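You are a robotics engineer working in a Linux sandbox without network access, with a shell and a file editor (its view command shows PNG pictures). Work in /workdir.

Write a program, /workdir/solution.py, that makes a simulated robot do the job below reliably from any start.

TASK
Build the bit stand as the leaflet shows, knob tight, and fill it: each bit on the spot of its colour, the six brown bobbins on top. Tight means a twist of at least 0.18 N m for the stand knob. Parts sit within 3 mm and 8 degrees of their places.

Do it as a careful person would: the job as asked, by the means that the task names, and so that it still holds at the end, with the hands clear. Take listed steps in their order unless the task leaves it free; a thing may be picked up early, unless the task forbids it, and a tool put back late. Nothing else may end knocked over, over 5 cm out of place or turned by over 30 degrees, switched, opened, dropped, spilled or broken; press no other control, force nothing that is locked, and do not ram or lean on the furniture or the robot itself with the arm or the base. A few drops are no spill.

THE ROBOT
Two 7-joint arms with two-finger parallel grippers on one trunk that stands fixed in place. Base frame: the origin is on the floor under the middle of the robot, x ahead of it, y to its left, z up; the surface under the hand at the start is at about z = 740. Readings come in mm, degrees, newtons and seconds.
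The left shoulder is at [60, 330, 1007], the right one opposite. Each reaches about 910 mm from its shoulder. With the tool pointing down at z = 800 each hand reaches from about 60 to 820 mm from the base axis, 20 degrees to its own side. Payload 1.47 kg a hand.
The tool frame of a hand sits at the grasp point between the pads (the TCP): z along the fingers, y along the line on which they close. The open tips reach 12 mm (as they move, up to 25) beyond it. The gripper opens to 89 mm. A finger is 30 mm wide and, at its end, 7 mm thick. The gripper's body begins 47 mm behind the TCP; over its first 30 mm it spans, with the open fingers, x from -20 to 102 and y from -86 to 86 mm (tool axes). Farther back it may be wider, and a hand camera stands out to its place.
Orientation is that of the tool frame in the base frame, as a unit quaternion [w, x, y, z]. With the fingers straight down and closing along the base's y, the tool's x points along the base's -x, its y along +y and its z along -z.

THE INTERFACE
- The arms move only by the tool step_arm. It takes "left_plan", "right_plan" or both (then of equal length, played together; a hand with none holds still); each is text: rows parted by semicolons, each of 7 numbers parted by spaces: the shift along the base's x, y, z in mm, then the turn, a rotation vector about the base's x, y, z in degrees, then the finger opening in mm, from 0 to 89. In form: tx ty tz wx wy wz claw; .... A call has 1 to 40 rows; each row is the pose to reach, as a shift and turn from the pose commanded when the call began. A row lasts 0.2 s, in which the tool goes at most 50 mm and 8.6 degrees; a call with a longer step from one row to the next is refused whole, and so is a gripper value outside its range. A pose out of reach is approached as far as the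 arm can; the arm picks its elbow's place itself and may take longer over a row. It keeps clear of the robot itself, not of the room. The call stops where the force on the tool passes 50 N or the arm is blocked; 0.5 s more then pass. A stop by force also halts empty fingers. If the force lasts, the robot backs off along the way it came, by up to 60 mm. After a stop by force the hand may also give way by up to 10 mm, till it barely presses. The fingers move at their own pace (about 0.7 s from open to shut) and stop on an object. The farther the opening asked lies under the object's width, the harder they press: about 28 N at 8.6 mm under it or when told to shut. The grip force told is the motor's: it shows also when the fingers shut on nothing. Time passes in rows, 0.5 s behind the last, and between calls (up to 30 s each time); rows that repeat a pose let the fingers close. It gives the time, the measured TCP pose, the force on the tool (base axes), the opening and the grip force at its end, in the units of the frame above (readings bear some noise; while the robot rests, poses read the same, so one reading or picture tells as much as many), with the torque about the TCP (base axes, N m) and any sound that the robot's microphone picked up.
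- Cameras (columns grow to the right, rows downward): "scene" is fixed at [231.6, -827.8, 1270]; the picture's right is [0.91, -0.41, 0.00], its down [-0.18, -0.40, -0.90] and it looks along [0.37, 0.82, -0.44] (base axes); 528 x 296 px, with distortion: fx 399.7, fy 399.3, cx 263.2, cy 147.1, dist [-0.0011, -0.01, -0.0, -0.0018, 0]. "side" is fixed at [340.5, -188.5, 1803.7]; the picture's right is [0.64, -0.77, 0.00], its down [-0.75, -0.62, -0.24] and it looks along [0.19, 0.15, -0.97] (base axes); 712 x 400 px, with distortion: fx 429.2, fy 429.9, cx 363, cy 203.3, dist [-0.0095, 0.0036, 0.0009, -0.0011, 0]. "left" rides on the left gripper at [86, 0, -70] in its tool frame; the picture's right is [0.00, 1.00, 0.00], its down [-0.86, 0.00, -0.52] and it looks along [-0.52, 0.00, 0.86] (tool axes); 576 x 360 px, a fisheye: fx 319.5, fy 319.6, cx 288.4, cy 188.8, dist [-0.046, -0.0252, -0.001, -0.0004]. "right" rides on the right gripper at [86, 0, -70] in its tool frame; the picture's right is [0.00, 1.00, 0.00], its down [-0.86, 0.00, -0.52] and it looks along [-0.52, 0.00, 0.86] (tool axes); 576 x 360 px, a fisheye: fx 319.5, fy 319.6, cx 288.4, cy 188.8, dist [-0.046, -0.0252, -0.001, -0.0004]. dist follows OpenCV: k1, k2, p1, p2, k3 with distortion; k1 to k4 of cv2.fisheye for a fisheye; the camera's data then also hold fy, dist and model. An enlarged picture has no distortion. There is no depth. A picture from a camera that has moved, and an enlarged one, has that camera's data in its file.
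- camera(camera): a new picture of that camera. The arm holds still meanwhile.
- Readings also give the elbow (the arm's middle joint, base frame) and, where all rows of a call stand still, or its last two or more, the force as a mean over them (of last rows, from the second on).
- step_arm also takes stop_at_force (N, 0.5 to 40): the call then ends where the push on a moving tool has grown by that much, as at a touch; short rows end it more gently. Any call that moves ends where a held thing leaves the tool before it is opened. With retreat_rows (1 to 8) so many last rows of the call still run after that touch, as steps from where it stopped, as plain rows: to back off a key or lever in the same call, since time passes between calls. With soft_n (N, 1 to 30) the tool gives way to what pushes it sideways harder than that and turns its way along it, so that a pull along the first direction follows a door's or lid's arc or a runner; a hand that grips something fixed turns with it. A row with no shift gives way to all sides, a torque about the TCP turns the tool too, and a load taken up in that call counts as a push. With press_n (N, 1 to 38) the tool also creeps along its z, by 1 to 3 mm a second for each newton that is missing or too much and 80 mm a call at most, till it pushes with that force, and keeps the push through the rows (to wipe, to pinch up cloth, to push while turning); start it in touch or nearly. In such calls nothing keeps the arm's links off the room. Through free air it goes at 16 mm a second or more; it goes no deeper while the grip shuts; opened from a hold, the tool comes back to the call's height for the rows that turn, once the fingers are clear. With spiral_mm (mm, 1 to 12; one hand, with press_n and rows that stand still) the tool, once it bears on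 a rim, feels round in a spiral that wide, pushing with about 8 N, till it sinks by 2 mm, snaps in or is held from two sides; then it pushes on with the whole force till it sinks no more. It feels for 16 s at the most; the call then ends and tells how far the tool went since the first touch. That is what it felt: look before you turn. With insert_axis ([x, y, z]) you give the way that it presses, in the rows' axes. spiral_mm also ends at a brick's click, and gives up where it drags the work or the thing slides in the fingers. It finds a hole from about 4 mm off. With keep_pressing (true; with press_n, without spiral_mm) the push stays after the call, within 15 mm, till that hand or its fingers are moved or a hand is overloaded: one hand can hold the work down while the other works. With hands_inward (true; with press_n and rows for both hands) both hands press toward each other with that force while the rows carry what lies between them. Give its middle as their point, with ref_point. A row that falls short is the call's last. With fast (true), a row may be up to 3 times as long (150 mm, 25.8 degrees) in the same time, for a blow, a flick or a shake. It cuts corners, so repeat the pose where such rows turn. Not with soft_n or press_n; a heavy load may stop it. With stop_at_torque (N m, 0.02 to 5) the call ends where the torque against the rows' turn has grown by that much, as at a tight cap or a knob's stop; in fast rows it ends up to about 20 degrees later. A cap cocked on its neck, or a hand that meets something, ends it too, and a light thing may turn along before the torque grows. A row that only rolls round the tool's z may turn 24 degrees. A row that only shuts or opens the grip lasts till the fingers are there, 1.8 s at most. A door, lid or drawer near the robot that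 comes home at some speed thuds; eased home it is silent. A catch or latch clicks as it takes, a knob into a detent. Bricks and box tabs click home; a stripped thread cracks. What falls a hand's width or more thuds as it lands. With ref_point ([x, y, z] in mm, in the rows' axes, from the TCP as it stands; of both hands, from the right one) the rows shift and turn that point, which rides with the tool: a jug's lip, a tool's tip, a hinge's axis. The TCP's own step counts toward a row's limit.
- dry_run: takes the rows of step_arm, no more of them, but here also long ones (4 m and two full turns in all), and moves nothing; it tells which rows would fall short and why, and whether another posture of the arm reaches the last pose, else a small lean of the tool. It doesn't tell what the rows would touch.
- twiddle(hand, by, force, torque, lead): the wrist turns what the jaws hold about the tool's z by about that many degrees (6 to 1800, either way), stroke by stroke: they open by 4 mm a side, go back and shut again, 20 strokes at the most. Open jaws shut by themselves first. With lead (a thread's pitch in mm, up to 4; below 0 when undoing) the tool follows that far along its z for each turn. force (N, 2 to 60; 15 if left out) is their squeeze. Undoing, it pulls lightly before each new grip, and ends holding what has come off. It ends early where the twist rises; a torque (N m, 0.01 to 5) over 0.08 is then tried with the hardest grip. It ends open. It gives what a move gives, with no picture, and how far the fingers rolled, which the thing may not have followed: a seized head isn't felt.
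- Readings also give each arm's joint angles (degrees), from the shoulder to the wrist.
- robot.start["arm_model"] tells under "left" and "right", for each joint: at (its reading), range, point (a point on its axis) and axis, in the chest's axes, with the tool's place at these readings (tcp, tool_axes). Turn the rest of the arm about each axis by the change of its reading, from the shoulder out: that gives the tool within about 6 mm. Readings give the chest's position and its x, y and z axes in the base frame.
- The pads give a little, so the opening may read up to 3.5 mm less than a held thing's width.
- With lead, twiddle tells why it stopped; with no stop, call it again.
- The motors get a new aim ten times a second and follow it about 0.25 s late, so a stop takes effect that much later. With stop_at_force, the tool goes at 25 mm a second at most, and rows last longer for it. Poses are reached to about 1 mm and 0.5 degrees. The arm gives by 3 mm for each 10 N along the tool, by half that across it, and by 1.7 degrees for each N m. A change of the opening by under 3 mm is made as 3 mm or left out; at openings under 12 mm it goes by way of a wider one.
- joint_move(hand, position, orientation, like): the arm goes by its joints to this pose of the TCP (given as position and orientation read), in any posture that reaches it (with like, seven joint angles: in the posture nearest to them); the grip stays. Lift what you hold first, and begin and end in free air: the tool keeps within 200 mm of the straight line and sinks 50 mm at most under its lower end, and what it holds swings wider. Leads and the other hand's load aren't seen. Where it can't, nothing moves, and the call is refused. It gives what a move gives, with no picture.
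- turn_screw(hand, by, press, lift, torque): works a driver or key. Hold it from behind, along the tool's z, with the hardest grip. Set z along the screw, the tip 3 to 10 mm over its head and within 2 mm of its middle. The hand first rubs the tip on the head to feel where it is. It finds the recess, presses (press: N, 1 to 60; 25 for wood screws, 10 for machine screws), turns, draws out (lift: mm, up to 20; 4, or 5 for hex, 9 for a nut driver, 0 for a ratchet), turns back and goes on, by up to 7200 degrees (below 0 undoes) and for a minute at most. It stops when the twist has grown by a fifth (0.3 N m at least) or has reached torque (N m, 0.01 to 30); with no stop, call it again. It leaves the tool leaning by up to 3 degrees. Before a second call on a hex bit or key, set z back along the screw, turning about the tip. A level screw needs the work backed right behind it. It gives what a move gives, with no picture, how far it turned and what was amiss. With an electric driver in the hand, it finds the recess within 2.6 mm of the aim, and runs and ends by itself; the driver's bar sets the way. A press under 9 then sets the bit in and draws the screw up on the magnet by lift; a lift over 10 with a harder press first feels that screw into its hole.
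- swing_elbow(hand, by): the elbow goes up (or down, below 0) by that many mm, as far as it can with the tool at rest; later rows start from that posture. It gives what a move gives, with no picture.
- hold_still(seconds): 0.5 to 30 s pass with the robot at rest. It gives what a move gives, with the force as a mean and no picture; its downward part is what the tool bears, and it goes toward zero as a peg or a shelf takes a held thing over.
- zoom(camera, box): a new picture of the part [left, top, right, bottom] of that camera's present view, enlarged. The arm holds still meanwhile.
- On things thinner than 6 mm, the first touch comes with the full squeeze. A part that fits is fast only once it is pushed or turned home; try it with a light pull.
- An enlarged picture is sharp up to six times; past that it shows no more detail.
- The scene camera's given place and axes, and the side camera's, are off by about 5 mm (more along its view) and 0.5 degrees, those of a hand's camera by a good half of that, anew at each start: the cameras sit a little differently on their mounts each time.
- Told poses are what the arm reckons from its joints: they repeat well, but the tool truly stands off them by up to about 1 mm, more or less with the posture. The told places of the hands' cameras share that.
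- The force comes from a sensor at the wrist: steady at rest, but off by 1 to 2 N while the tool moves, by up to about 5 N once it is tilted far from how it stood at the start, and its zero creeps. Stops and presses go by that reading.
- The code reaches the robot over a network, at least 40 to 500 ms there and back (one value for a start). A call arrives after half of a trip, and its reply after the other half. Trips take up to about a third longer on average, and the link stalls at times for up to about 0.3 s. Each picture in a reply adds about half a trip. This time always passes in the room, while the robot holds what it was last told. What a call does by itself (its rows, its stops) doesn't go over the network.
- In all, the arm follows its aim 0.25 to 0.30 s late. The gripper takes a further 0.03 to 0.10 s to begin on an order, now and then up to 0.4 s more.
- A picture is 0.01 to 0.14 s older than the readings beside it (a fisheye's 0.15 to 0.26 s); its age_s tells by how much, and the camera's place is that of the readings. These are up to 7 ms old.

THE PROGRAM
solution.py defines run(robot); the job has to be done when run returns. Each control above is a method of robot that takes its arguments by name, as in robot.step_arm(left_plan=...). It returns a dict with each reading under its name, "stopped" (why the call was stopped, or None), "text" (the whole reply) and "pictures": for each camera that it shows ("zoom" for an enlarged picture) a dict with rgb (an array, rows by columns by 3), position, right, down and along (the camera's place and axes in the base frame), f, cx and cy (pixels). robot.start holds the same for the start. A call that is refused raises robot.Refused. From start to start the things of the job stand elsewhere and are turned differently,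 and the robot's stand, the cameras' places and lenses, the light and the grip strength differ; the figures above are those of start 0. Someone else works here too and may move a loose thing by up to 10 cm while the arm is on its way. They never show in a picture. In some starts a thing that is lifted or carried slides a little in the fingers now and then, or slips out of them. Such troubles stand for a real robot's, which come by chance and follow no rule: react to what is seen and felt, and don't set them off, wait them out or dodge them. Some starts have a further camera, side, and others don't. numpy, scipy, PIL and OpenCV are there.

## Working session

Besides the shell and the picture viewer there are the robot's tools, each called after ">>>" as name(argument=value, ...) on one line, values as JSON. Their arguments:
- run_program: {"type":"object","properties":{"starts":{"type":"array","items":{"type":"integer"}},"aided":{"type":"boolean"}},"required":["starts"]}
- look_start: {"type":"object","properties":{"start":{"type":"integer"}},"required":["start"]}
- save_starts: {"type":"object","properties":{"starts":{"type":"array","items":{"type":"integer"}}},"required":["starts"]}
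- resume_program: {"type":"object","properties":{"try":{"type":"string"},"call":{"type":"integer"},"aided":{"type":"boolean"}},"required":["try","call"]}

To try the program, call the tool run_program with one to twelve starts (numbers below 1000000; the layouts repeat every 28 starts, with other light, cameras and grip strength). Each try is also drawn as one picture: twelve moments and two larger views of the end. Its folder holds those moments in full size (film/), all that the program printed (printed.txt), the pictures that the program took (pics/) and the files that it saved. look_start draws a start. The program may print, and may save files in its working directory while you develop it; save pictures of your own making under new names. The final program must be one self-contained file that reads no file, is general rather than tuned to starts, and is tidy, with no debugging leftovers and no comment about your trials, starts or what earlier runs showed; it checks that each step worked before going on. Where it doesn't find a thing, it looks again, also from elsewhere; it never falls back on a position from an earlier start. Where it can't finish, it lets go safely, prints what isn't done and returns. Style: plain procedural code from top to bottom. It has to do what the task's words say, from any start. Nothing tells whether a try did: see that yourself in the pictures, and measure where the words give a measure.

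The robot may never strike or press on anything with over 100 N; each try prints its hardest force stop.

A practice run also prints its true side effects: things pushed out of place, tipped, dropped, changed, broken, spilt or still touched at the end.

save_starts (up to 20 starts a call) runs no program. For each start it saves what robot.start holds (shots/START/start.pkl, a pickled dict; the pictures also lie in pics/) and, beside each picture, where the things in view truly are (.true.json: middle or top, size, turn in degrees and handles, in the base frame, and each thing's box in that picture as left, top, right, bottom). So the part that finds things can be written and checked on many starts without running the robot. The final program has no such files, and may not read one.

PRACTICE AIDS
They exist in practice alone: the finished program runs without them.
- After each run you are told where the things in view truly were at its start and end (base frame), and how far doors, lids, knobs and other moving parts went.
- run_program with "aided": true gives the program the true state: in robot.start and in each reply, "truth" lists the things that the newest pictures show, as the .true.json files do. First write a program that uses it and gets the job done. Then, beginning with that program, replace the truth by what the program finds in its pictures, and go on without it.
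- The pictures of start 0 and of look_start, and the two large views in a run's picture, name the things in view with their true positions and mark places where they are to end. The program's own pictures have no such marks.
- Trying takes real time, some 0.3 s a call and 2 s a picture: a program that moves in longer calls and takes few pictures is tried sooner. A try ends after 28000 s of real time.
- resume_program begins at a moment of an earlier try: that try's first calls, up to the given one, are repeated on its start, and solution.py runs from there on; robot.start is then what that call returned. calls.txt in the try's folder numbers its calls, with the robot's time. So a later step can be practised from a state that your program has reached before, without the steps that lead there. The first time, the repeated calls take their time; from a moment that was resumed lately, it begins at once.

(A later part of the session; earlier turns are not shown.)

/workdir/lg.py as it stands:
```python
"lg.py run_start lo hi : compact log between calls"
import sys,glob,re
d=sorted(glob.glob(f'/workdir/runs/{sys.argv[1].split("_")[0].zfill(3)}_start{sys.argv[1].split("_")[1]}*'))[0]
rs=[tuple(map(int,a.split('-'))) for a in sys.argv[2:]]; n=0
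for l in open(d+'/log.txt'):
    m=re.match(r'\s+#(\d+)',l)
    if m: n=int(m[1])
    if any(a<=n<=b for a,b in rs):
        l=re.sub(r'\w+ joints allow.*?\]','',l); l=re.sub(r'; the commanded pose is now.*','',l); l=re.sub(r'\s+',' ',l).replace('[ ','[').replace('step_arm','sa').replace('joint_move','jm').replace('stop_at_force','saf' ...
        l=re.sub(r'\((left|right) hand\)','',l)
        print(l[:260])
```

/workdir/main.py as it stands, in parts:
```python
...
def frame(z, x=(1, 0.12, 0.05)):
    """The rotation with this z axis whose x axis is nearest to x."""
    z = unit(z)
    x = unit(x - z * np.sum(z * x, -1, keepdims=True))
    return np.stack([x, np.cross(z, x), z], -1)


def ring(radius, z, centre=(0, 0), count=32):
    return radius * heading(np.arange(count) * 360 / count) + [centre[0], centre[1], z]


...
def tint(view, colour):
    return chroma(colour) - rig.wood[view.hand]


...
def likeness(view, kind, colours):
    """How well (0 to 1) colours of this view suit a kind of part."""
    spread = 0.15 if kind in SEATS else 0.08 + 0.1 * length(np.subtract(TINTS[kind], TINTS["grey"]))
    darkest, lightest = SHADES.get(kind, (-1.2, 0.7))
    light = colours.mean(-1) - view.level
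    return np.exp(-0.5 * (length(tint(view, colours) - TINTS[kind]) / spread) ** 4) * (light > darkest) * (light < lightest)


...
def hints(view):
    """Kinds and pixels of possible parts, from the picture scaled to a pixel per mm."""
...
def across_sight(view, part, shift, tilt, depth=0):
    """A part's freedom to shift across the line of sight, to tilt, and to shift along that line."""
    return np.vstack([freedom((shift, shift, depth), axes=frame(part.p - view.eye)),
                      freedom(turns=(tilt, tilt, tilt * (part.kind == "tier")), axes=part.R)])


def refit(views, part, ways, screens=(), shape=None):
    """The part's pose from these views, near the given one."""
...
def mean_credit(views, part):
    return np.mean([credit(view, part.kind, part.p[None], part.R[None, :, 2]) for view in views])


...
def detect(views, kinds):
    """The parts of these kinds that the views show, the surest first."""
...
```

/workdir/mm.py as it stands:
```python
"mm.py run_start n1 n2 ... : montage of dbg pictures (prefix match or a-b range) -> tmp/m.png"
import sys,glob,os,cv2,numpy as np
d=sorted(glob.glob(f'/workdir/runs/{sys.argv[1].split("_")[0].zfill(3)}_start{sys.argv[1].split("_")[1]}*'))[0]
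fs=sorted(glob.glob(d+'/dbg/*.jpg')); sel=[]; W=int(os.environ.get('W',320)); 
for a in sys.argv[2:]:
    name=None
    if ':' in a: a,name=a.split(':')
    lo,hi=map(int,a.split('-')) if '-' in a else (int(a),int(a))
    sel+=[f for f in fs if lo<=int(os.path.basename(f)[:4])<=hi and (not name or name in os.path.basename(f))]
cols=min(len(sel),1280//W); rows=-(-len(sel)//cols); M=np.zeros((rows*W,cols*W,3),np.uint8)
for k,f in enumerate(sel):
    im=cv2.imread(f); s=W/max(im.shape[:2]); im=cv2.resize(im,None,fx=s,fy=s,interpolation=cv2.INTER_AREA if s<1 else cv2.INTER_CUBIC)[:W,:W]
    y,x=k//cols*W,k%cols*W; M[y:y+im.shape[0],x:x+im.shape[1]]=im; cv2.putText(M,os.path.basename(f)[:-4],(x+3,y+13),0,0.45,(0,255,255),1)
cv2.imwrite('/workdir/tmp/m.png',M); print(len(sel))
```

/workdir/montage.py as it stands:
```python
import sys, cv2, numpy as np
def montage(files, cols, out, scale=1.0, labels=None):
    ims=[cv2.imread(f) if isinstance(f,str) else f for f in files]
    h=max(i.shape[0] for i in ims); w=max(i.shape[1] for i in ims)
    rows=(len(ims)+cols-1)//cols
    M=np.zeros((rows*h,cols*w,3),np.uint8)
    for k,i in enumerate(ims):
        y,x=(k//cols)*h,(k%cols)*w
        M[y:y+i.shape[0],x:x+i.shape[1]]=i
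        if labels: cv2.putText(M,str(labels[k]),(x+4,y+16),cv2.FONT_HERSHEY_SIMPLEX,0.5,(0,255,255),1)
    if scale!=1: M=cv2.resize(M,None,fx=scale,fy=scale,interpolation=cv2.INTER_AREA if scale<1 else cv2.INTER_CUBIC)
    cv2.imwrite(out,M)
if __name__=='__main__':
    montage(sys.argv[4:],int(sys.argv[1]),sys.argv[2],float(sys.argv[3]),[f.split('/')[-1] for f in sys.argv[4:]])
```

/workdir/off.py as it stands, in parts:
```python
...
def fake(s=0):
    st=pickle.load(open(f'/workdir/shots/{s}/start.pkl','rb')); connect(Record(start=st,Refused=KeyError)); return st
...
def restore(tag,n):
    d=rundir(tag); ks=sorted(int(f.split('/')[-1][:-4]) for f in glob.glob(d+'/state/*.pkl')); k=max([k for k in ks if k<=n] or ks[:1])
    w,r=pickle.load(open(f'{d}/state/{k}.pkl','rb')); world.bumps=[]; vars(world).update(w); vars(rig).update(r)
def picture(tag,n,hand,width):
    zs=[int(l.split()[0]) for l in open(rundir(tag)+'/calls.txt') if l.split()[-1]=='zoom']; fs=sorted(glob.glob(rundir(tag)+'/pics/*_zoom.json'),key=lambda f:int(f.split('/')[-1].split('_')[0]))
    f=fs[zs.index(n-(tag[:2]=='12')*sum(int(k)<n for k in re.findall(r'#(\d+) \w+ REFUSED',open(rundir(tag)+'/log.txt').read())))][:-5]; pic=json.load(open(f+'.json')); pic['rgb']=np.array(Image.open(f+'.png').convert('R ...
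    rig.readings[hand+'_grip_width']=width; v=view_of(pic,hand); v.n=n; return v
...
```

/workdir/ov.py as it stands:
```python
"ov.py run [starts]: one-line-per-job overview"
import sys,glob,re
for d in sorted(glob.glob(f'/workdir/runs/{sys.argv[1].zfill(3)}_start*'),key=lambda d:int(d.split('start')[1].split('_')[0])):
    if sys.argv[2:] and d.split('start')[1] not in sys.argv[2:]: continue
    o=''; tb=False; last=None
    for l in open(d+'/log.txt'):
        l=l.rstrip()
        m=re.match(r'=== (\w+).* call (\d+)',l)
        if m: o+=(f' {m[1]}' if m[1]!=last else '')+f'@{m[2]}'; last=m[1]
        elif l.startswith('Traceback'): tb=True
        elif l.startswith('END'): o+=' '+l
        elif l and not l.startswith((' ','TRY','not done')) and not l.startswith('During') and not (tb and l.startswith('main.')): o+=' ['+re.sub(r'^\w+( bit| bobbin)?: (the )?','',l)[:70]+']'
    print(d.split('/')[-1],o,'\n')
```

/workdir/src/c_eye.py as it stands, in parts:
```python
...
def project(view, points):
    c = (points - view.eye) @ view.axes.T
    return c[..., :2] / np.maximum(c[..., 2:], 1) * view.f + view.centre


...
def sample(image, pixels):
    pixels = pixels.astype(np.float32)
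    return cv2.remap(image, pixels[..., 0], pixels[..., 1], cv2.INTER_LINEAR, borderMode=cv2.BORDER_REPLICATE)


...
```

View /workdir/tmp/m.png

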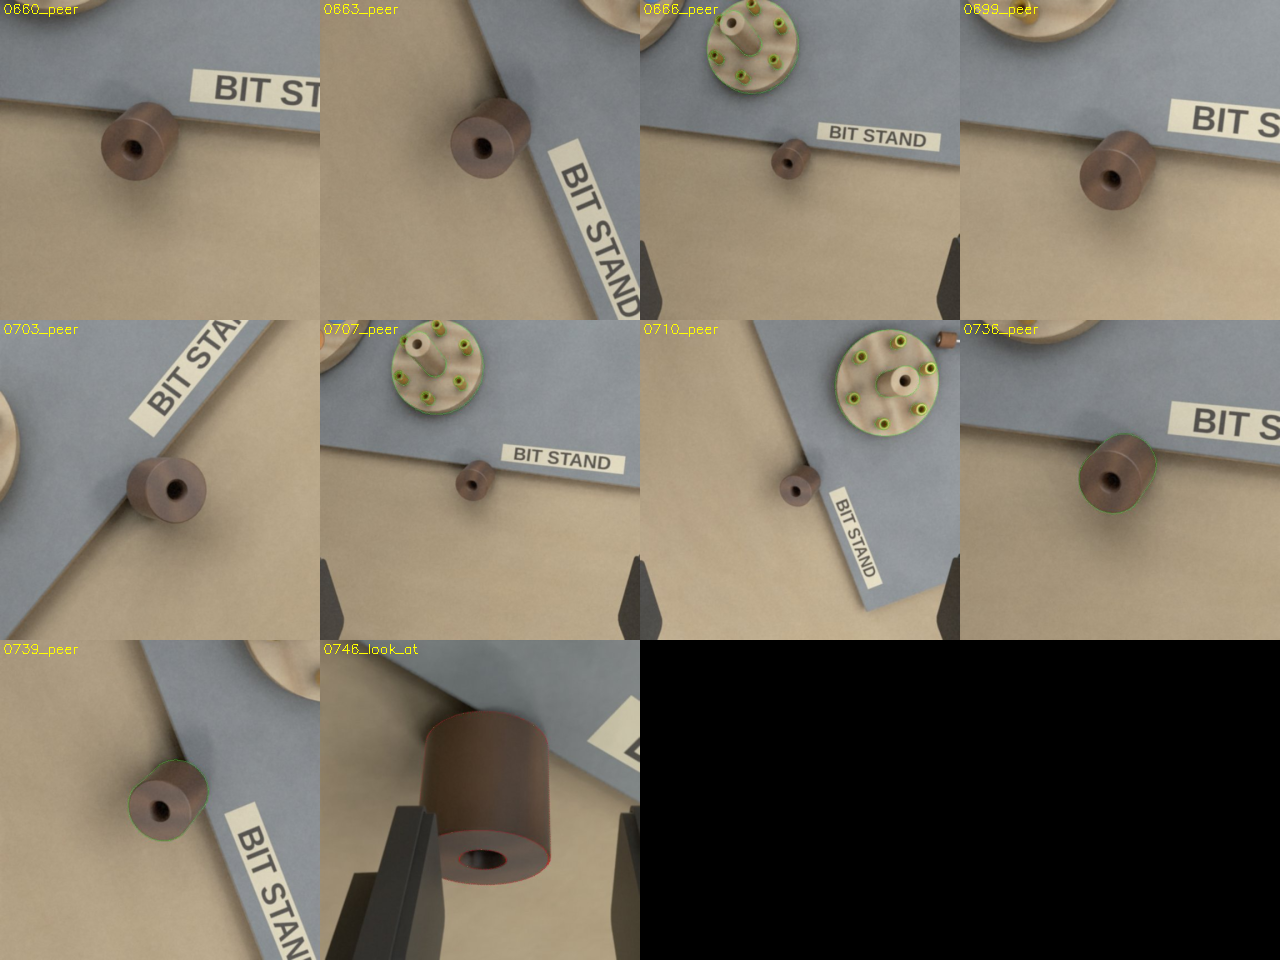

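```bash
cd /workdir; cat > t58.py <<'E'
from off import *
fake(24); restore('24_24',660)
for ns in((660,663),(699,703),(707,710),(736,739)):
    vs=[picture('24_24',n,'right',89) for n in ns]
    print(ns,[[(k,p.round()) for k,p in hints(v) if k=='spacer'] for v in vs])
    true=Record(kind='spacer',p=np.array([451.5,-266.4,759]),R=frame([.39,0,-.92]))
    t=refit(vs,true,across_sight(vs[0],true,1.5,6,4)); print(' true',t.p,t.R[:,2],t.score,mean_credit(vs,t))
    for v in vs:
        px=project(v,t.p[None]+ring(5,0,count=4)); c=sample(v.image,px[None])[0]; print('  ',tint(v,c).ravel(),c.mean(-1)-v.level,likeness(v,'spacer',c))
    for p in detect(vs,{'spacer','knob','brown'}): print('  ',p.kind,p.p,p.R[:,2],p.score,mean_credit(vs,p))
E
python t58.py; python lg.py 24_21 585-640 | grep -v "fit check_grip" | cut -c1-230 | grep -v " jm "
```

```text
(660, 663) [[('spacer', array([256., 259.]))], [('spacer', array([319., 240.]))]]
 true [ 451.58 -266.59  759.99] [ 0.39  0.   -0.92] 0.6951103210449219 0.5702199530182118
   [ 0.14  0.04  0.12  0.03 -0.12  0.21  0.1   0.08] [-0.66 -0.79 -2.04 -0.68] [1.   1.   0.   0.96]
   [-0.    0.15  0.03  0.14  0.02  0.22  0.06  0.08] [-0.53 -0.52 -2.06 -0.44] [0.21 0.43 0.06 0.83]
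   spacer [ 449.99 -266.69  759.12] [-0.26 -0.    0.97] 0.5223013546942328 0.4785724062774724
(699, 703) [[('spacer', array([288., 314.]))], [('spacer', array([310., 314.]))]]
 true [ 451.53 -266.96  760.93] [ 0.39  0.   -0.92] 0.7293822169303894 0.5156392599846779
   [ 0.14  0.03  0.11  0.02 -0.    0.27  0.09  0.06] [-0.62 -0.65 -2.26 -0.73] [1.   0.99 0.   0.97]
   [0.01 0.15 0.01 0.14 0.02 0.24 0.13 0.03] [-0.45 -0.48 -2.17 -1.11] [0.27 0.29 0.02 1.  ]
(707, 710) [[('spacer', array([281., 292.]))], []]
 true [ 451.69 -266.38  759.82] [ 0.39 -0.   -0.92] 0.7168737649917603 0.5673670563568943
   [ 0.13  0.02  0.12  0.03 -0.07  0.27  0.1   0.05] [-0.63 -0.71 -2.18 -0.74] [1.   1.   0.   0.99]
   [ 0.01  0.15  0.03  0.14 -0.05  0.15  0.06  0.12] [-0.53 -0.52 -2.15 -0.38] [0.27 0.44 0.04 0.7 ]
   brown [ 619.85 -195.01  757.26] [ 0.86 -0.27 -0.43] 0.4748998664522858 0.3838939148879418
   knob [ 445.27 -268.95  761.01] [-0.88 -0.45 -0.14] 0.45989013763952563 0.46663351536166614
(736, 739) [[('spacer', array([285., 282.]))], [('spacer', array([315., 281.]))]]
 true [ 451.55 -266.43  760.28] [ 0.39  0.   -0.92] 0.7217047214508057 0.5611254173475451
   [ 0.12  0.04  0.11 -0.03 -0.08  0.18  0.11  0.06] [-0.62 -0.75 -2.14 -0.73] [1.   0.96 0.   0.98]
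   [ 0.01  0.17  0.02  0.12 -0.11  0.29  0.06  0.09] [-0.5  -0.5  -2.15 -0.37] [0.19 0.52 0.   0.81]
   spacer [ 451.55 -266.43  760.28] [ 0.39  0.   -0.92] 0.6362379757724673 0.5612034971162708
 #587 sa l3 t1143 p[728. 21.7 815.6] w16.5 g0.1 F[-0.5 0.2 0.6] M0.04 J[13 67 6 43 29 69 85] 
 #588 sa l1 t1144 p[727.6 22.4 835.5] w16.5 g0.0 F[-0.3 0.2 0.5] M0.03 J[13 66 6 42 28 71 86] 
 #589 sa l1 t1145 p[728.1 21.3 840.2] w16.5 g0.1 F[-0.5 0.2 0.3] M0.04 J[14 66 6 41 28 72 87] 
 seat black (array([0.1 , 0.24, -0.1 ]), 0.9) 
 #592 sa l6 t1148 p[692.6 30.4 975.6] w16.5 g0.2 F[-0.5 0.1 0.5] M0.04 J[13 48 6 52 28 78 91] 
=== white bit call 592 t1148 real 1347 cpu 77 
 #593 sa l3 t1150 p[692.6 30.2 975.1] w88.5 g0.0 F[-0.4 0.2 0.4] M0.04 J[13 48 6 52 28 78 91] 
 stock 1.2s white70@730,373,748/0.0 
 plan_fitting 0.5s <kind=white p=[730. 373.4 748.45] R=[-0.72 -0.69 0.01] score=0.70> [[right, left], None] 
 plan_shifting 0.5s [left, <kind=white p=[6. 0. 20.] R=[0.97 0. -0.26] lean=-75 station=0.00>, [730.61 374.01 769.31], z[0.18 0.17 -0.97]] 
 #600 sa l3 t1161 p[678.6 424.1 980.4] w19.2 g0.0 F[-0.6 0.2 0.6] M0.01 J[-16 11 6 115 32 23 -29] 
 #602 sa l6 {'saf': 5} t1172 p[730.7 374.1 801.3] w19.2 g0.0 F[-0.5 0.1 0.5] M0.0 J[0 43 -2 86 -13 41 -128] 
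 fit hover_over n[604] d[-0.98 -0.57 0. ] t[0.05 -0.05 0.06] s0.70 
 fit hover_over n[604] d[-0. 0. 0.] t[-0.01 0.01 -0.01] s0.70 
 #605 sa l1 t1174 p[729.8 373.2 801.6] w19.2 g0.1 F[-0.6 0.2 0.3] M0.0 J[0 43 -2 86 -13 41 -128] 
 #606 sa l12 {'saf': 3} t1176 p[730. 373.2 791.3] w19.2 g0.0 F[-0.5 0.1 0.3] M-0.01 J[0 44 -2 86 -13 40 -128] STOP row 6 : touch; the commanded pose now lies on the row's line, as far along as the tool got 
white bit: the left hand met something on its way 
 #607 sa l6 t1178 p[730.3 373.4 976.4] w19.2 g0.1 F[-0.7 0.3 0.5] M-0.02 J[-1 32 1 74 -12 63 -132] 
 fit find_base n[611, 614] d[0.06 0.04 0. ] t[0. 0. -0.07] s0.63 
 fit find_base n[611, 614] d[-0.02 0.04 0. ] t[0. 0. 0.] s0.80 
=== white bit call 614 t1190 real 1397 cpu 80 
 #615 sa l3 t1192 p[450.3 494.7 1015.3] w88.8 g0.1 F[-0.5 0.3 0.4] M0.04 J[-28 -5 -8 116 25 79 64] 
 stock 1.0s white70@730,374,748/0.0 
 plan_fitting 0.5s <kind=white p=[730.01 373.51 748.45] R=[-0.72 -0.69 0.01] score=0.70> [[left, right], None] 
 plan_shifting 0.5s [left, <kind=white p=[-11. 0. 20.] R=[-0.71 0. -0.71] lean=45 station=0.00>, [725.6 369.3 770.45], z[0.5 0.48 -0.72]] 
 #623 sa l3 t1206 p[678.1 424.9 980.2] w18.9 g0.0 F[-0.6 0.2 0.3] M0.0 J[-16 11 6 115 33 23 -30] 
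 #625 sa l6 {'saf': 5} t1216 p[725.8 369.5 802.6] w18.9 g0.1 F[-0.4 0.2 0.3] M-0.04 J[15 39 -17 101 -67 23 108] 
 fit hover_over n[627] d[-0.47 -0.2 0. ] t[0.6 -0.61 0.63] s0.64 
 fit hover_over n[627] d[-0. -0. 0.] t[-1.17 1.19 -0.05] s0.64 
 #628 sa l1 t1219 p[725.1 368.7 802.8] w18.9 g0.0 F[-0.7 0.2 0.3] M-0.05 J[15 39 -16 101 -66 24 107] 
 #629 sa l12 {'saf': 3} t1221 p[725.5 368.3 783.8] w18.9 g0.1 F[-0.6 0.3 0.1] M-0.06 J[15 42 -16 100 -67 23 109] STOP row 9 : touch; the commanded pose now lies on the row's line, as far along as the tool got 
white bit: the left hand met something on its way 
 #630 sa l6 t1223 p[724.6 368.6 975. ] w18.9 g0.1 F[-0.5 0.2 0.3] M-0.04 J[11 21 -9 101 -49 37 82] 
 fit find_base n[634, 637] d[0.01 0.19 0. ] t[0. 0. -0.06] s0.63 
 fit find_base n[634, 637] d[-0.03 0.04 0. ] t[0. 0. -0.01] s0.80 
=== white bit call 637 t1234 real 1444 cpu 83 
 #638 sa l3 t1236 p[449.9 494.9 1015.3] w88.8 g0.1 F[-0.5 0.2 0.5] M0.03 J[-35 -5 -1 116 25 79 64] 
```

```bash
cd /workdir; W=320 python mm.py 24_21 595-650:peer 604 627 640-660:look_at; python lg.py 24_21 640-665 | grep -v "fit check_grip" | cut -c1-230 | grep -v " jm "
```

```text
14
 stock 1.2s white69@730,373,749/0.0 
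 plan_fitting 0.5s <kind=white p=[729.9 373.39 748.6 ] R=[-0.72 -0.69 0.05] score=0.69> [[right, left], None] 
 plan_shifting 0.5s [left, <kind=white p=[-11. 0. 21.] R=[0.97 0. 0.26] lean=-105 station=0.00>, [724.83 372.74 771.75], z[-0.13 -0.3 -0.94]] 
 #646 sa l3 t1251 p[678.6 420.2 980.1] w18.3 g0.1 F[-0.4 0.1 0.5] M0.01 J[-14 11 5 116 31 22 -28] 
 #648 sa l6 {'saf': 5} t1262 p[724.9 373.3 804. ] w18.3 g0.1 F[-0.5 0.2 0.4] M0.04 J[-12 63 6 48 11 80 -149] 
 fit hover_over n[650] d[-0.58 -0.18 0. ] t[0.86 -0.9 0.12] s0.72 
 fit hover_over n[650] d[-0. -0. 0.] t[0.01 -0.01 0.01] s0.72 
 #651 sa l1 t1264 p[723.8 372.3 803.1] w18.3 g0.2 F[-0.8 0.3 0.3] M0.04 J[-12 60 6 53 10 77 -149] 
 #652 sa l12 {'saf': 3} t1267 p[724.1 372. 772.2] w18.3 g0.0 F[-0.6 0.1 0.3] M0.03 J[-12 62 6 54 10 74 -149] 
 #653 sa l3 t1269 p[724.1 372. 772.1] w11.1 g27.8 F[-0.6 0.2 0.3] M0.03 J[-12 62 6 54 10 74 -149] 
 #654 sa l2 t1270 p[724.3 372.1 821.8] w11.1 g28.3 F[-0.5 0.1 0.2] M0.02 J[-12 59 7 51 10 79 -148] 
 grip <kind=white p=[-11.07 -0.16 21.48] R=[0.96 -0. 0.27] lean=-105 station=0.00 hand=left> 
 #657 sa l6 t1273 p[694.6 367.6 975.9] w11.1 g27.6 F[-0.6 0.3 0.3] M0.03 J[-12 47 5 48 12 95 -145] 
 #659 sa l6 {'saf': 5} t1284 p[432.4 227.2 787.3] w11.1 g27.4 F[-0.6 0.3 0.4] M0.04 J[10 8 0 141 23 39 -130] 
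 #660 sa l9 {'saf': 2} t1287 p[432.6 227.4 771.8] w11.1 g27.5 F[-0.6 0.3 0.5] M0.04 J[9 10 1 141 24 37 -131] STOP row 9 : touch; the commanded pose now lies on the row's line, as far along as the tool got 
 #661 sa l3 t1288 p[432.6 227.4 771.8] w19.2 g0.1 F[-0.7 0.2 0.2] M0.03 J[9 10 1 141 24 37 -131] 
 #662 sa l6 t1290 p[432.7 227.3 974.6] w19.2 g0.0 F[-0.8 0.2 0. ] M0.04 J[8 -12 -1 128 15 70 -119] 
=== white bit call 662 t1290 real 1522 cpu 86 
 #663 sa l3 t1292 p[432.8 227.4 975.3] w88.8 g0.1 F[-0.7 0.2 0.1] M0.03 J[8 -12 -1 128 15 70 -118] 
```

View /workdir/tmp/m.png

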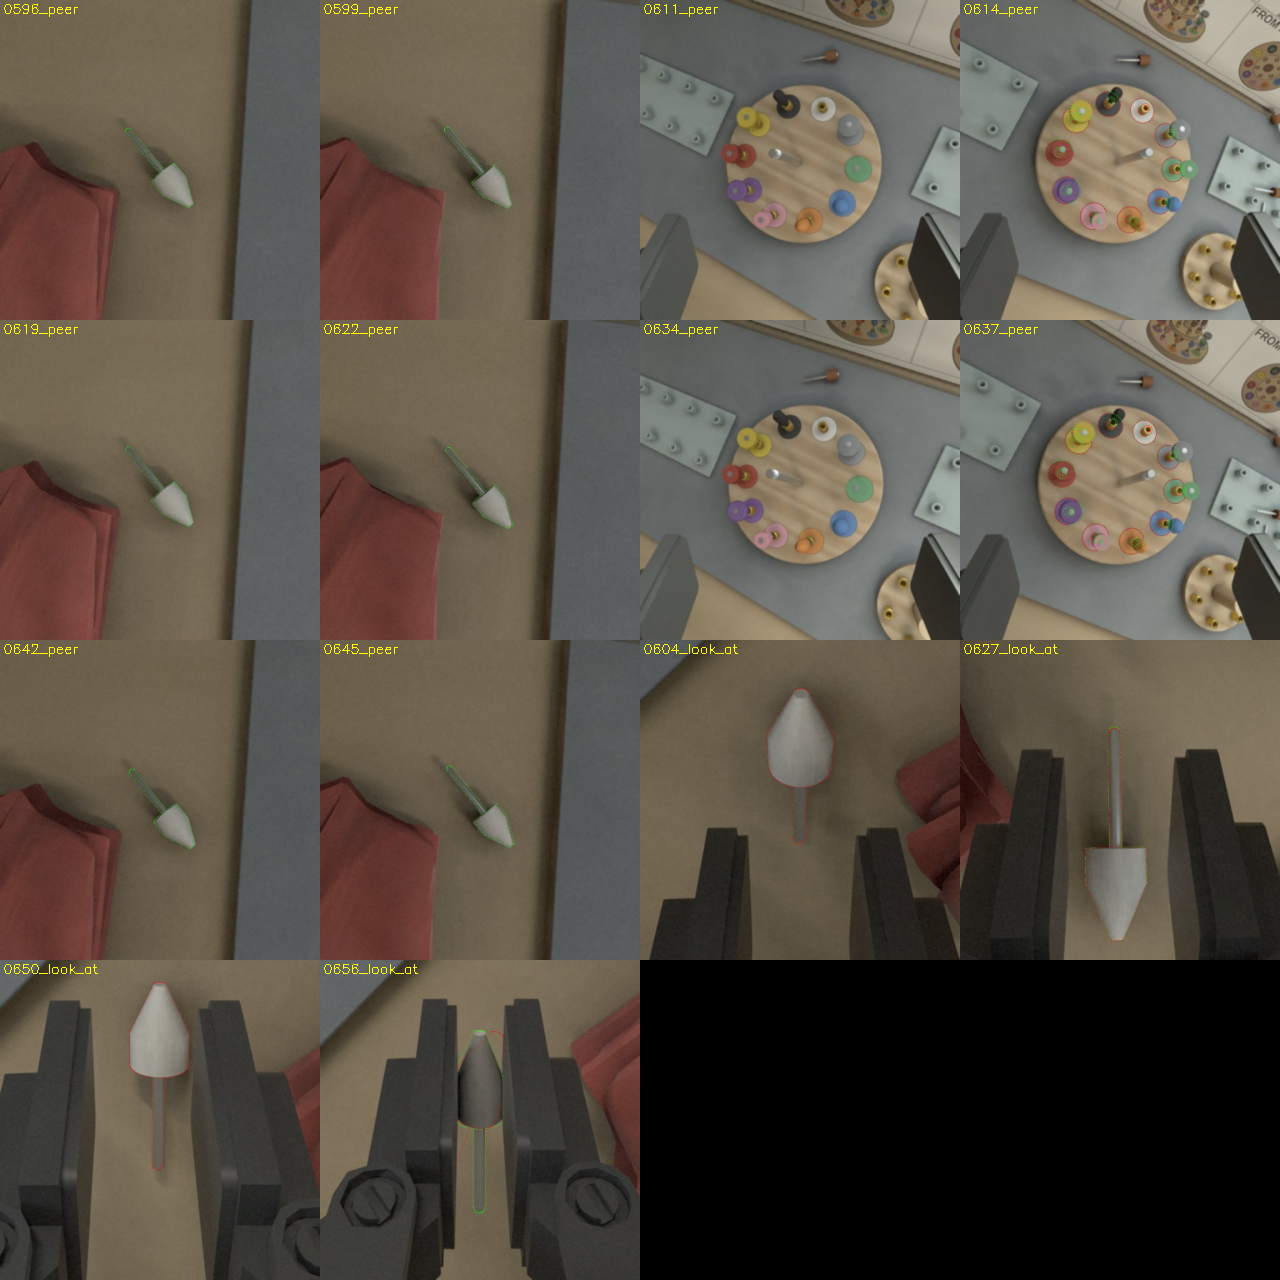

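```bash
cd /workdir; python ov.py 24 17 22 | fold -w 250; python lg.py 24_17 253-480 | grep "===\|plan_\|grip <\|stock\|STOP\|: " | cut -c1-260
```

```text
024_start17  grey@67 green@105 blue@144 [blue part has turned in the fingers] orange@214 pink@253@278@303@328@353@378@403@434 purple@480@504 red@544 yellow@584 black@622@648 white@688@712 spacer@751 [spacer is not right in its place]@808 tier@814 kno
b@870 brown@934@973@997@1035@1059@1100@1140@1171@1209 review@1249 END calls 1257 real 3726 cpu 122 

024_start22  grey@67 green@107 blue@146@170 orange@210@234 pink@275@299 purple@340 red@379@404 yellow@443@468 black@506@530 white@569@593 spacer@631 tier@669 knob@709 [knob is not right in its place]@773 brown@779@802@844@868@909@933@971@1011@1037@10
75 [brown part is not where it was]@1088@1124 review@1163 END calls 1171 real 3533 cpu 115 

=== pink bit call 253 t433 real 519 cpu 37 
 stock 3.0s brown75@722,17,754/-0.0 pink69@754,-28,756/-0.0 black55@736,57,760/-1.0 
 plan_fitting 0.4s <kind=pink p=[753.73 -27.72 755.81] R=[0.48 -0.88 -0.02] score=0.69> [[left, right], None] 
 plan_shifting 0.5s [left, <kind=pink p=[-9. 0. 20.] R=[0.87 0. 0.5 ] lean=-120 station=0.00>, [752.9 -26.25 777.68], z[0.23 -0.42 -0.88]] 
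 #264 sa l6 {'saf': 5} t462 p[752.7 -25.7 809.3] w20.6 g0.0 F[-0.5 0.3 0.4] M0.0 J[19 60 9 61 16 38 -50] 
 #268 sa l12 {'saf': 3} t467 p[752.4 -24.4 777.9] w20.6 g0.2 F[-0.7 -0.1 0.3] M0.03 J[15 62 15 66 20 29 -58] 
 grip <kind=pink p=[-6.59 0.11 17.47] R=[0.85 -0.01 0.53] lean=-120 station=0.00 hand=left> 
 #275 sa l6 {'saf': 5} t486 p[381.1 17.4 782.9] w15.7 g20.9 F[-0.7 -0.7 0.2] M0.0 J[56 19 0 129 -47 46 133] 
 #276 sa l9 {'saf': 2} t488 p[381.6 17.3 769.4] w15.7 g20.3 F[-0.5 -0.5 0.4] M-0.02 J[56 21 0 129 -48 45 134] STOP row 9 : touch; the commanded pose now lies on the row's line, as far along as the tool got 
=== pink bit call 278 t492 real 574 cpu 41 
 stock 1.0s pink63@383,17,748/-0.4 
 plan_fitting 1.1s <kind=pink p=[383.08 17.24 748.47] R=[0.73 0.54 -0.42] score=0.63> [[left, right], None] 
 plan_shifting 1.6s [left, <kind=pink p=[-6. 0. 18.5] R=[-1. 0. -0.] lean=90 station=0.00>, [385.03 18.68 767.76], z[-0.34 -0.25 -0.91]] 
 #289 sa l6 {'saf': 5} t516 p[383.9 18.6 800. ] w20.6 g0.0 F[-0.5 0. 0.3] M0.02 J[32 18 3 125 30 50 -132] 
 #293 sa l12 {'saf': 3} t522 p[383.5 18.2 768.8] w20.6 g0.0 F[-0.6 0.3 0.7] M0.01 J[33 21 4 126 30 44 -129] STOP row 12 : touch; the commanded pose now lies on the row's line, as far along as the tool got 
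 grip <kind=pink p=[-11.5 -0.22 22.15] R=[-0.96 -0.02 -0.27] lean=90 station=0.00 hand=left> 
 #300 sa l6 {'saf': 5} t537 p[381.1 16. 786.7] w15.7 g20.7 F[-0.1 0. 0.2] M-0.01 J[36 16 3 130 24 40 -119] 
 #301 sa l9 {'saf': 2} t539 p[380.4 15.9 769.4] w15.7 g21.0 F[-0.1 0.1 0.5] M0.0 J[36 18 3 130 25 37 -120] 
=== pink bit call 303 t543 real 626 cpu 43 
 stock 0.6s pink61@383,17,748/-0.4 
 plan_fitting 0.5s <kind=pink p=[382.97 16.87 748.47] R=[0.72 0.54 -0.43] score=0.61> [[left, right], None] 
 plan_shifting 0.9s [left, <kind=pink p=[-6. 0. 18.5] R=[-1. 0. -0.] lean=90 station=0.00>, [384.92 18.36 767.76], z[-0.34 -0.26 -0.9 ]] 
 #314 sa l6 {'saf': 5} t571 p[384.6 18.8 800.4] w20.3 g0.1 F[-0.3 0. 0.4] M0.0 J[31 18 3 125 31 50 -131] 
 #318 sa l12 {'saf': 3} t577 p[383.6 18.2 769.1] w20.3 g0.1 F[-0.4 0.1 0.8] M0.0 J[32 22 4 126 31 45 -130] STOP row 12 : touch; the commanded pose now lies on the row's line, as far along as the tool got 
 grip <kind=pink p=[-11.71 -0.23 22.68] R=[-0.96 -0. -0.3 ] lean=90 station=0.00 hand=left> 
 #325 sa l6 {'saf': 5} t592 p[380. 16.6 787.1] w15.7 g20.6 F[-0.4 0. 0.4] M0.0 J[35 16 3 130 25 40 -121] 
 #326 sa l9 {'saf': 2} t594 p[380.1 16.4 769.7] w15.7 g21.1 F[-0.6 0.2 0.2] M0.01 J[35 19 4 130 26 38 -123] 
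=== pink bit call 328 t598 real 683 cpu 46 
 stock 0.6s pink61@383,17,748/-0.4 
 plan_fitting 0.4s <kind=pink p=[382.54 16.98 748.44] R=[0.73 0.55 -0.41] score=0.61> [[left, right], None] 
 plan_shifting 0.7s [left, <kind=pink p=[-6. 0. 18.5] R=[-1. 0. -0.] lean=90 station=0.00>, [384.25 18.28 767.77], z[-0.33 -0.25 -0.91]] 
 #339 sa l6 {'saf': 5} t626 p[384.2 18.7 799.6] w20.3 g0.1 F[-0.7 0.3 0.3] M0.02 J[32 18 3 125 30 49 -130] 
 #343 sa l12 {'saf': 3} t632 p[382.2 17.4 768.4] w20.3 g0.0 F[-0.4 0.3 0.9] M0.02 J[35 20 3 128 26 40 -123] STOP row 12 : touch; the commanded pose now lies on the row's line, as far along as the tool got 
 grip <kind=pink p=[-9.47 -0.06 21.64] R=[-0.97 0.01 -0.23] lean=90 station=0.00 hand=left> 
 #350 sa l6 {'saf': 5} t647 p[381.8 16.6 784.6] w15.7 g20.9 F[-0.2 0. 0.4] M0.0 J[37 16 3 130 20 38 -117] 
 #351 sa l9 {'saf': 2} t650 p[381.5 16.2 768.7] w15.7 g20.9 F[-0.4 0.1 0.8] M0.01 J[37 18 3 130 20 36 -118] STOP row 9 : touch; the commanded pose now lies on the row's line, as far along as the tool got 
=== pink bit call 353 t653 real 736 cpu 48 
 stock 0.6s pink59@384,17,748/-0.4 
 plan_fitting 0.7s <kind=pink p=[384.21 16.83 748.49] R=[0.72 0.54 -0.44] score=0.59> [[left, right], None] 
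 plan_shifting 0.6s [left, <kind=pink p=[-6. 0. 18.5] R=[-1. 0. -0.] lean=90 station=0.00>, [386.34 18.42 767.76], z[-0.35 -0.26 -0.9 ]] 
 #364 sa l6 {'saf': 5} t681 p[385.5 19.3 799.1] w20.6 g0.0 F[-0.4 0. 0.1] M0.02 J[31 18 3 124 31 51 -132] 
 #368 sa l12 {'saf': 3} t687 p[385.2 17.9 769.2] w20.6 g0.1 F[-0.5 0.4 1. ] M0.02 J[32 22 3 125 31 45 -130] STOP row 12 : touch; the commanded pose now lies on the row's line, as far along as the tool got 
 grip <kind=pink p=[-11.07 -0.22 22.52] R=[-0.96 -0.01 -0.3 ] lean=90 station=0.00 hand=left> 
 #375 sa l6 {'saf': 5} t702 p[380.9 17.5 786.3] w15.7 g20.9 F[-0.2 0. 0.4] M0.0 J[36 16 3 130 25 40 -122] 
 #376 sa l9 {'saf': 2} t704 p[381. 16.9 770.1] w15.7 g20.9 F[-0.3 0.5 0.1] M0.01 J[35 19 3 130 26 38 -123] 
=== pink bit call 378 t708 real 792 cpu 51 
 stock 0.9s pink60@383,17,749/-0.4 
 plan_fitting 0.9s <kind=pink p=[383.26 16.98 748.51] R=[0.72 0.54 -0.45] score=0.60> [[left, right], None] 
 plan_shifting 1.2s [left, <kind=pink p=[-6. 0. 18.5] R=[-1. 0. -0.] lean=90 station=0.00>, [385.57 18.72 767.74], z[-0.36 -0.27 -0.89]] 
 #389 sa l6 {'saf': 5} t738 p[384.7 17.5 801.1] w21.3 g0.1 F[-0.1 0.2 0.5] M0.0 J[29 18 5 124 30 51 -131] 
 #393 sa l12 {'saf': 3} t743 p[384.9 20. 769.1] w21.3 g0.2 F[-0.1 0.5 0.7] M0.0 J[32 21 3 126 31 45 -130] STOP row 12 : touch; the commanded pose now lies on the row's line, as far along as the tool got 
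 grip <kind=pink p=[-8.88 -0.13 22.3 ] R=[-0.95 0. -0.32] lean=90 station=0.00 hand=left> 
 #400 sa l6 {'saf': 5} t758 p[383.2 19.6 785.6] w15.7 g21.0 F[-0.2 0.2 0.1] M0.0 J[34 17 3 129 27 42 -124] 
 #401 sa l9 {'saf': 2} t761 p[383.2 19.5 769.6] w15.7 g21.0 F[-0.3 0.1 0.6] M0.01 J[34 19 3 129 28 40 -125] STOP row 9 : touch; the commanded pose now lies on the row's line, as far along as the tool got 
=== pink bit call 403 t764 real 846 cpu 53 
 stock 0.6s pink62@383,18,748/-0.4 
 plan_fitting 0.5s <kind=pink p=[383.33 18.48 748.45] R=[0.73 0.55 -0.42] score=0.62> [[left, right], None] 
 plan_shifting 0.7s [left, <kind=pink p=[6. 0. 18.5] R=[1. 0. 0.] lean=-90 station=0.00>, [385.12 19.84 767.76], z[-0.33 -0.25 -0.91]] 
 #414 sa l6 {'saf': 5} t796 p[385.2 20.1 799.6] w21.3 g0.1 F[-0.4 0.2 0.7] M0.02 J[23 18 12 126 27 48 52] 
 plan_fitting 0.4s <kind=pink p=[384.07 20.42 748.45] R=[0.72 0.65 -0.23] score=0.62> [[left, right], None] 
 plan_shifting 0.7s [left, <kind=pink p=[0. 0. 18.5] R=[1. 0. 0.] lean=-90 station=0.00>, [387.28 23.32 766.44], z[-0.17 -0.16 -0.97]] 
 #420 sa l6 {'saf': 5} t810 p[386.4 23. 798.5] w21.3 g0.1 F[-0.4 0.1 0.7] M0.0 J[24 14 14 131 16 39 68] 
 #424 sa l12 {'saf': 3} t816 p[385.5 21.3 766.5] w21.3 g0.0 F[-0.5 -0.1 0.5] M-0.01 J[30 18 12 133 5 31 77] 
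 grip <kind=pink p=[-1.5 -0.06 20.43] R=[1. -0. -0.09] lean=-90 station=0.00 hand=left> 
 #431 sa l6 {'saf': 5} t832 p[386.7 21.5 781.9] w15.0 g21.1 F[-0.5 -0.2 0.1] M-0.02 J[29 15 12 132 3 33 79] 
 #432 sa l9 {'saf': 2} t834 p[386.5 21.1 766.6] w15.0 g20.5 F[-0.1 0. 0.8] M-0.01 J[30 18 12 132 2 31 79] STOP row 9 : touch; the commanded pose now lies on the row's line, as far along as the tool got 
=== pink bit call 434 t838 real 919 cpu 57 
 stock 0.6s pink61@385,18,748/-0.4 
 plan_fitting 0.4s <kind=pink p=[384.81 18.5 748.41] R=[0.73 0.55 -0.4 ] score=0.61> [[left, right], None] 
 plan_shifting 0.6s [left, <kind=pink p=[6. 0. 18.5] R=[1. 0. 0.] lean=-90 station=0.00>, [386.33 19.65 767.76], z[-0.32 -0.24 -0.92]] 
 #445 sa l6 {'saf': 5} t866 p[386.2 20.1 799.8] w21.3 g0.1 F[-0.5 0. 0.7] M0.0 J[23 18 12 126 26 48 52] 
 plan_fitting 0.6s <kind=pink p=[385.64 19.84 748.41] R=[0.73 0.65 -0.19] score=0.61> [[left, right], [left, <kind=pink p=[-13. 0. 20.] R=[-0.57 0. -0.82] lean=35 station=0.00>, [395.35 28.47 768.41], z[-0.68 -0.61 -0.41]]] 
 #451 sa l6 {'saf': 5} t883 p[395.9 28.2 800.5] w21.3 g0.1 F[-0.4 0. -0.1] M0.02 J[12 39 6 107 49 84 -150] 
 #455 sa l12 {'saf': 3} t888 p[394.1 26.9 768.7] w21.3 g0.0 F[-0.7 -0.2 0.1] M0.02 J[14 43 5 106 49 81 -152] 
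 grip <kind=pink p=[-13.34 0.09 19.66] R=[-0.56 -0. -0.83] lean=35 station=0.00 hand=left> 
 #464 sa l6 {'saf': 5} t904 p[532.2 -39.6 868. ] w15.7 g20.9 F[-0.4 -1. 0.7] M0.06 J[46 20 -5 116 -50 26 -95] 
 grip <kind=pink p=[-14.48 -0.54 19.62] R=[-0.44 0.02 -0.9 ] lean=35 station=0.00 hand=left> 
 #468 sa l1 {'saf': 4} t907 p[531.8 -40.4 834.7] w15.7 g21.3 F[-0.5 -0.8 1. ] M0.04 J[41 25 0 113 -40 28 -106] 
 grip <kind=pink p=[-14.61 -0.16 19.49] R=[-0.4 -0.01 -0.92] lean=35 station=0.00 hand=left> 
 #472 sa l32 {'saf': 9, 'soft_n': 1.5} t917 p[530.7 -39.5 822.8] w15.7 g20.9 F[-1.1 -1. 1. ] M0.01 J[42 26 -2 115 -43 24 -102] 
 #473 sa l12 {'saf': 9, 'soft_n': 1.5} t920 p[532.2 -40.3 816.3] w15.7 g21.1 F[-0.8 -0.7 1.7] M0.0 J[43 27 -3 114 -45 24 -100] STOP row 12 : touch; the commanded pose now lies on the row's line, as far along as the tool got 
=== purple bit call 480 t927 real 1026 cpu 61 
```

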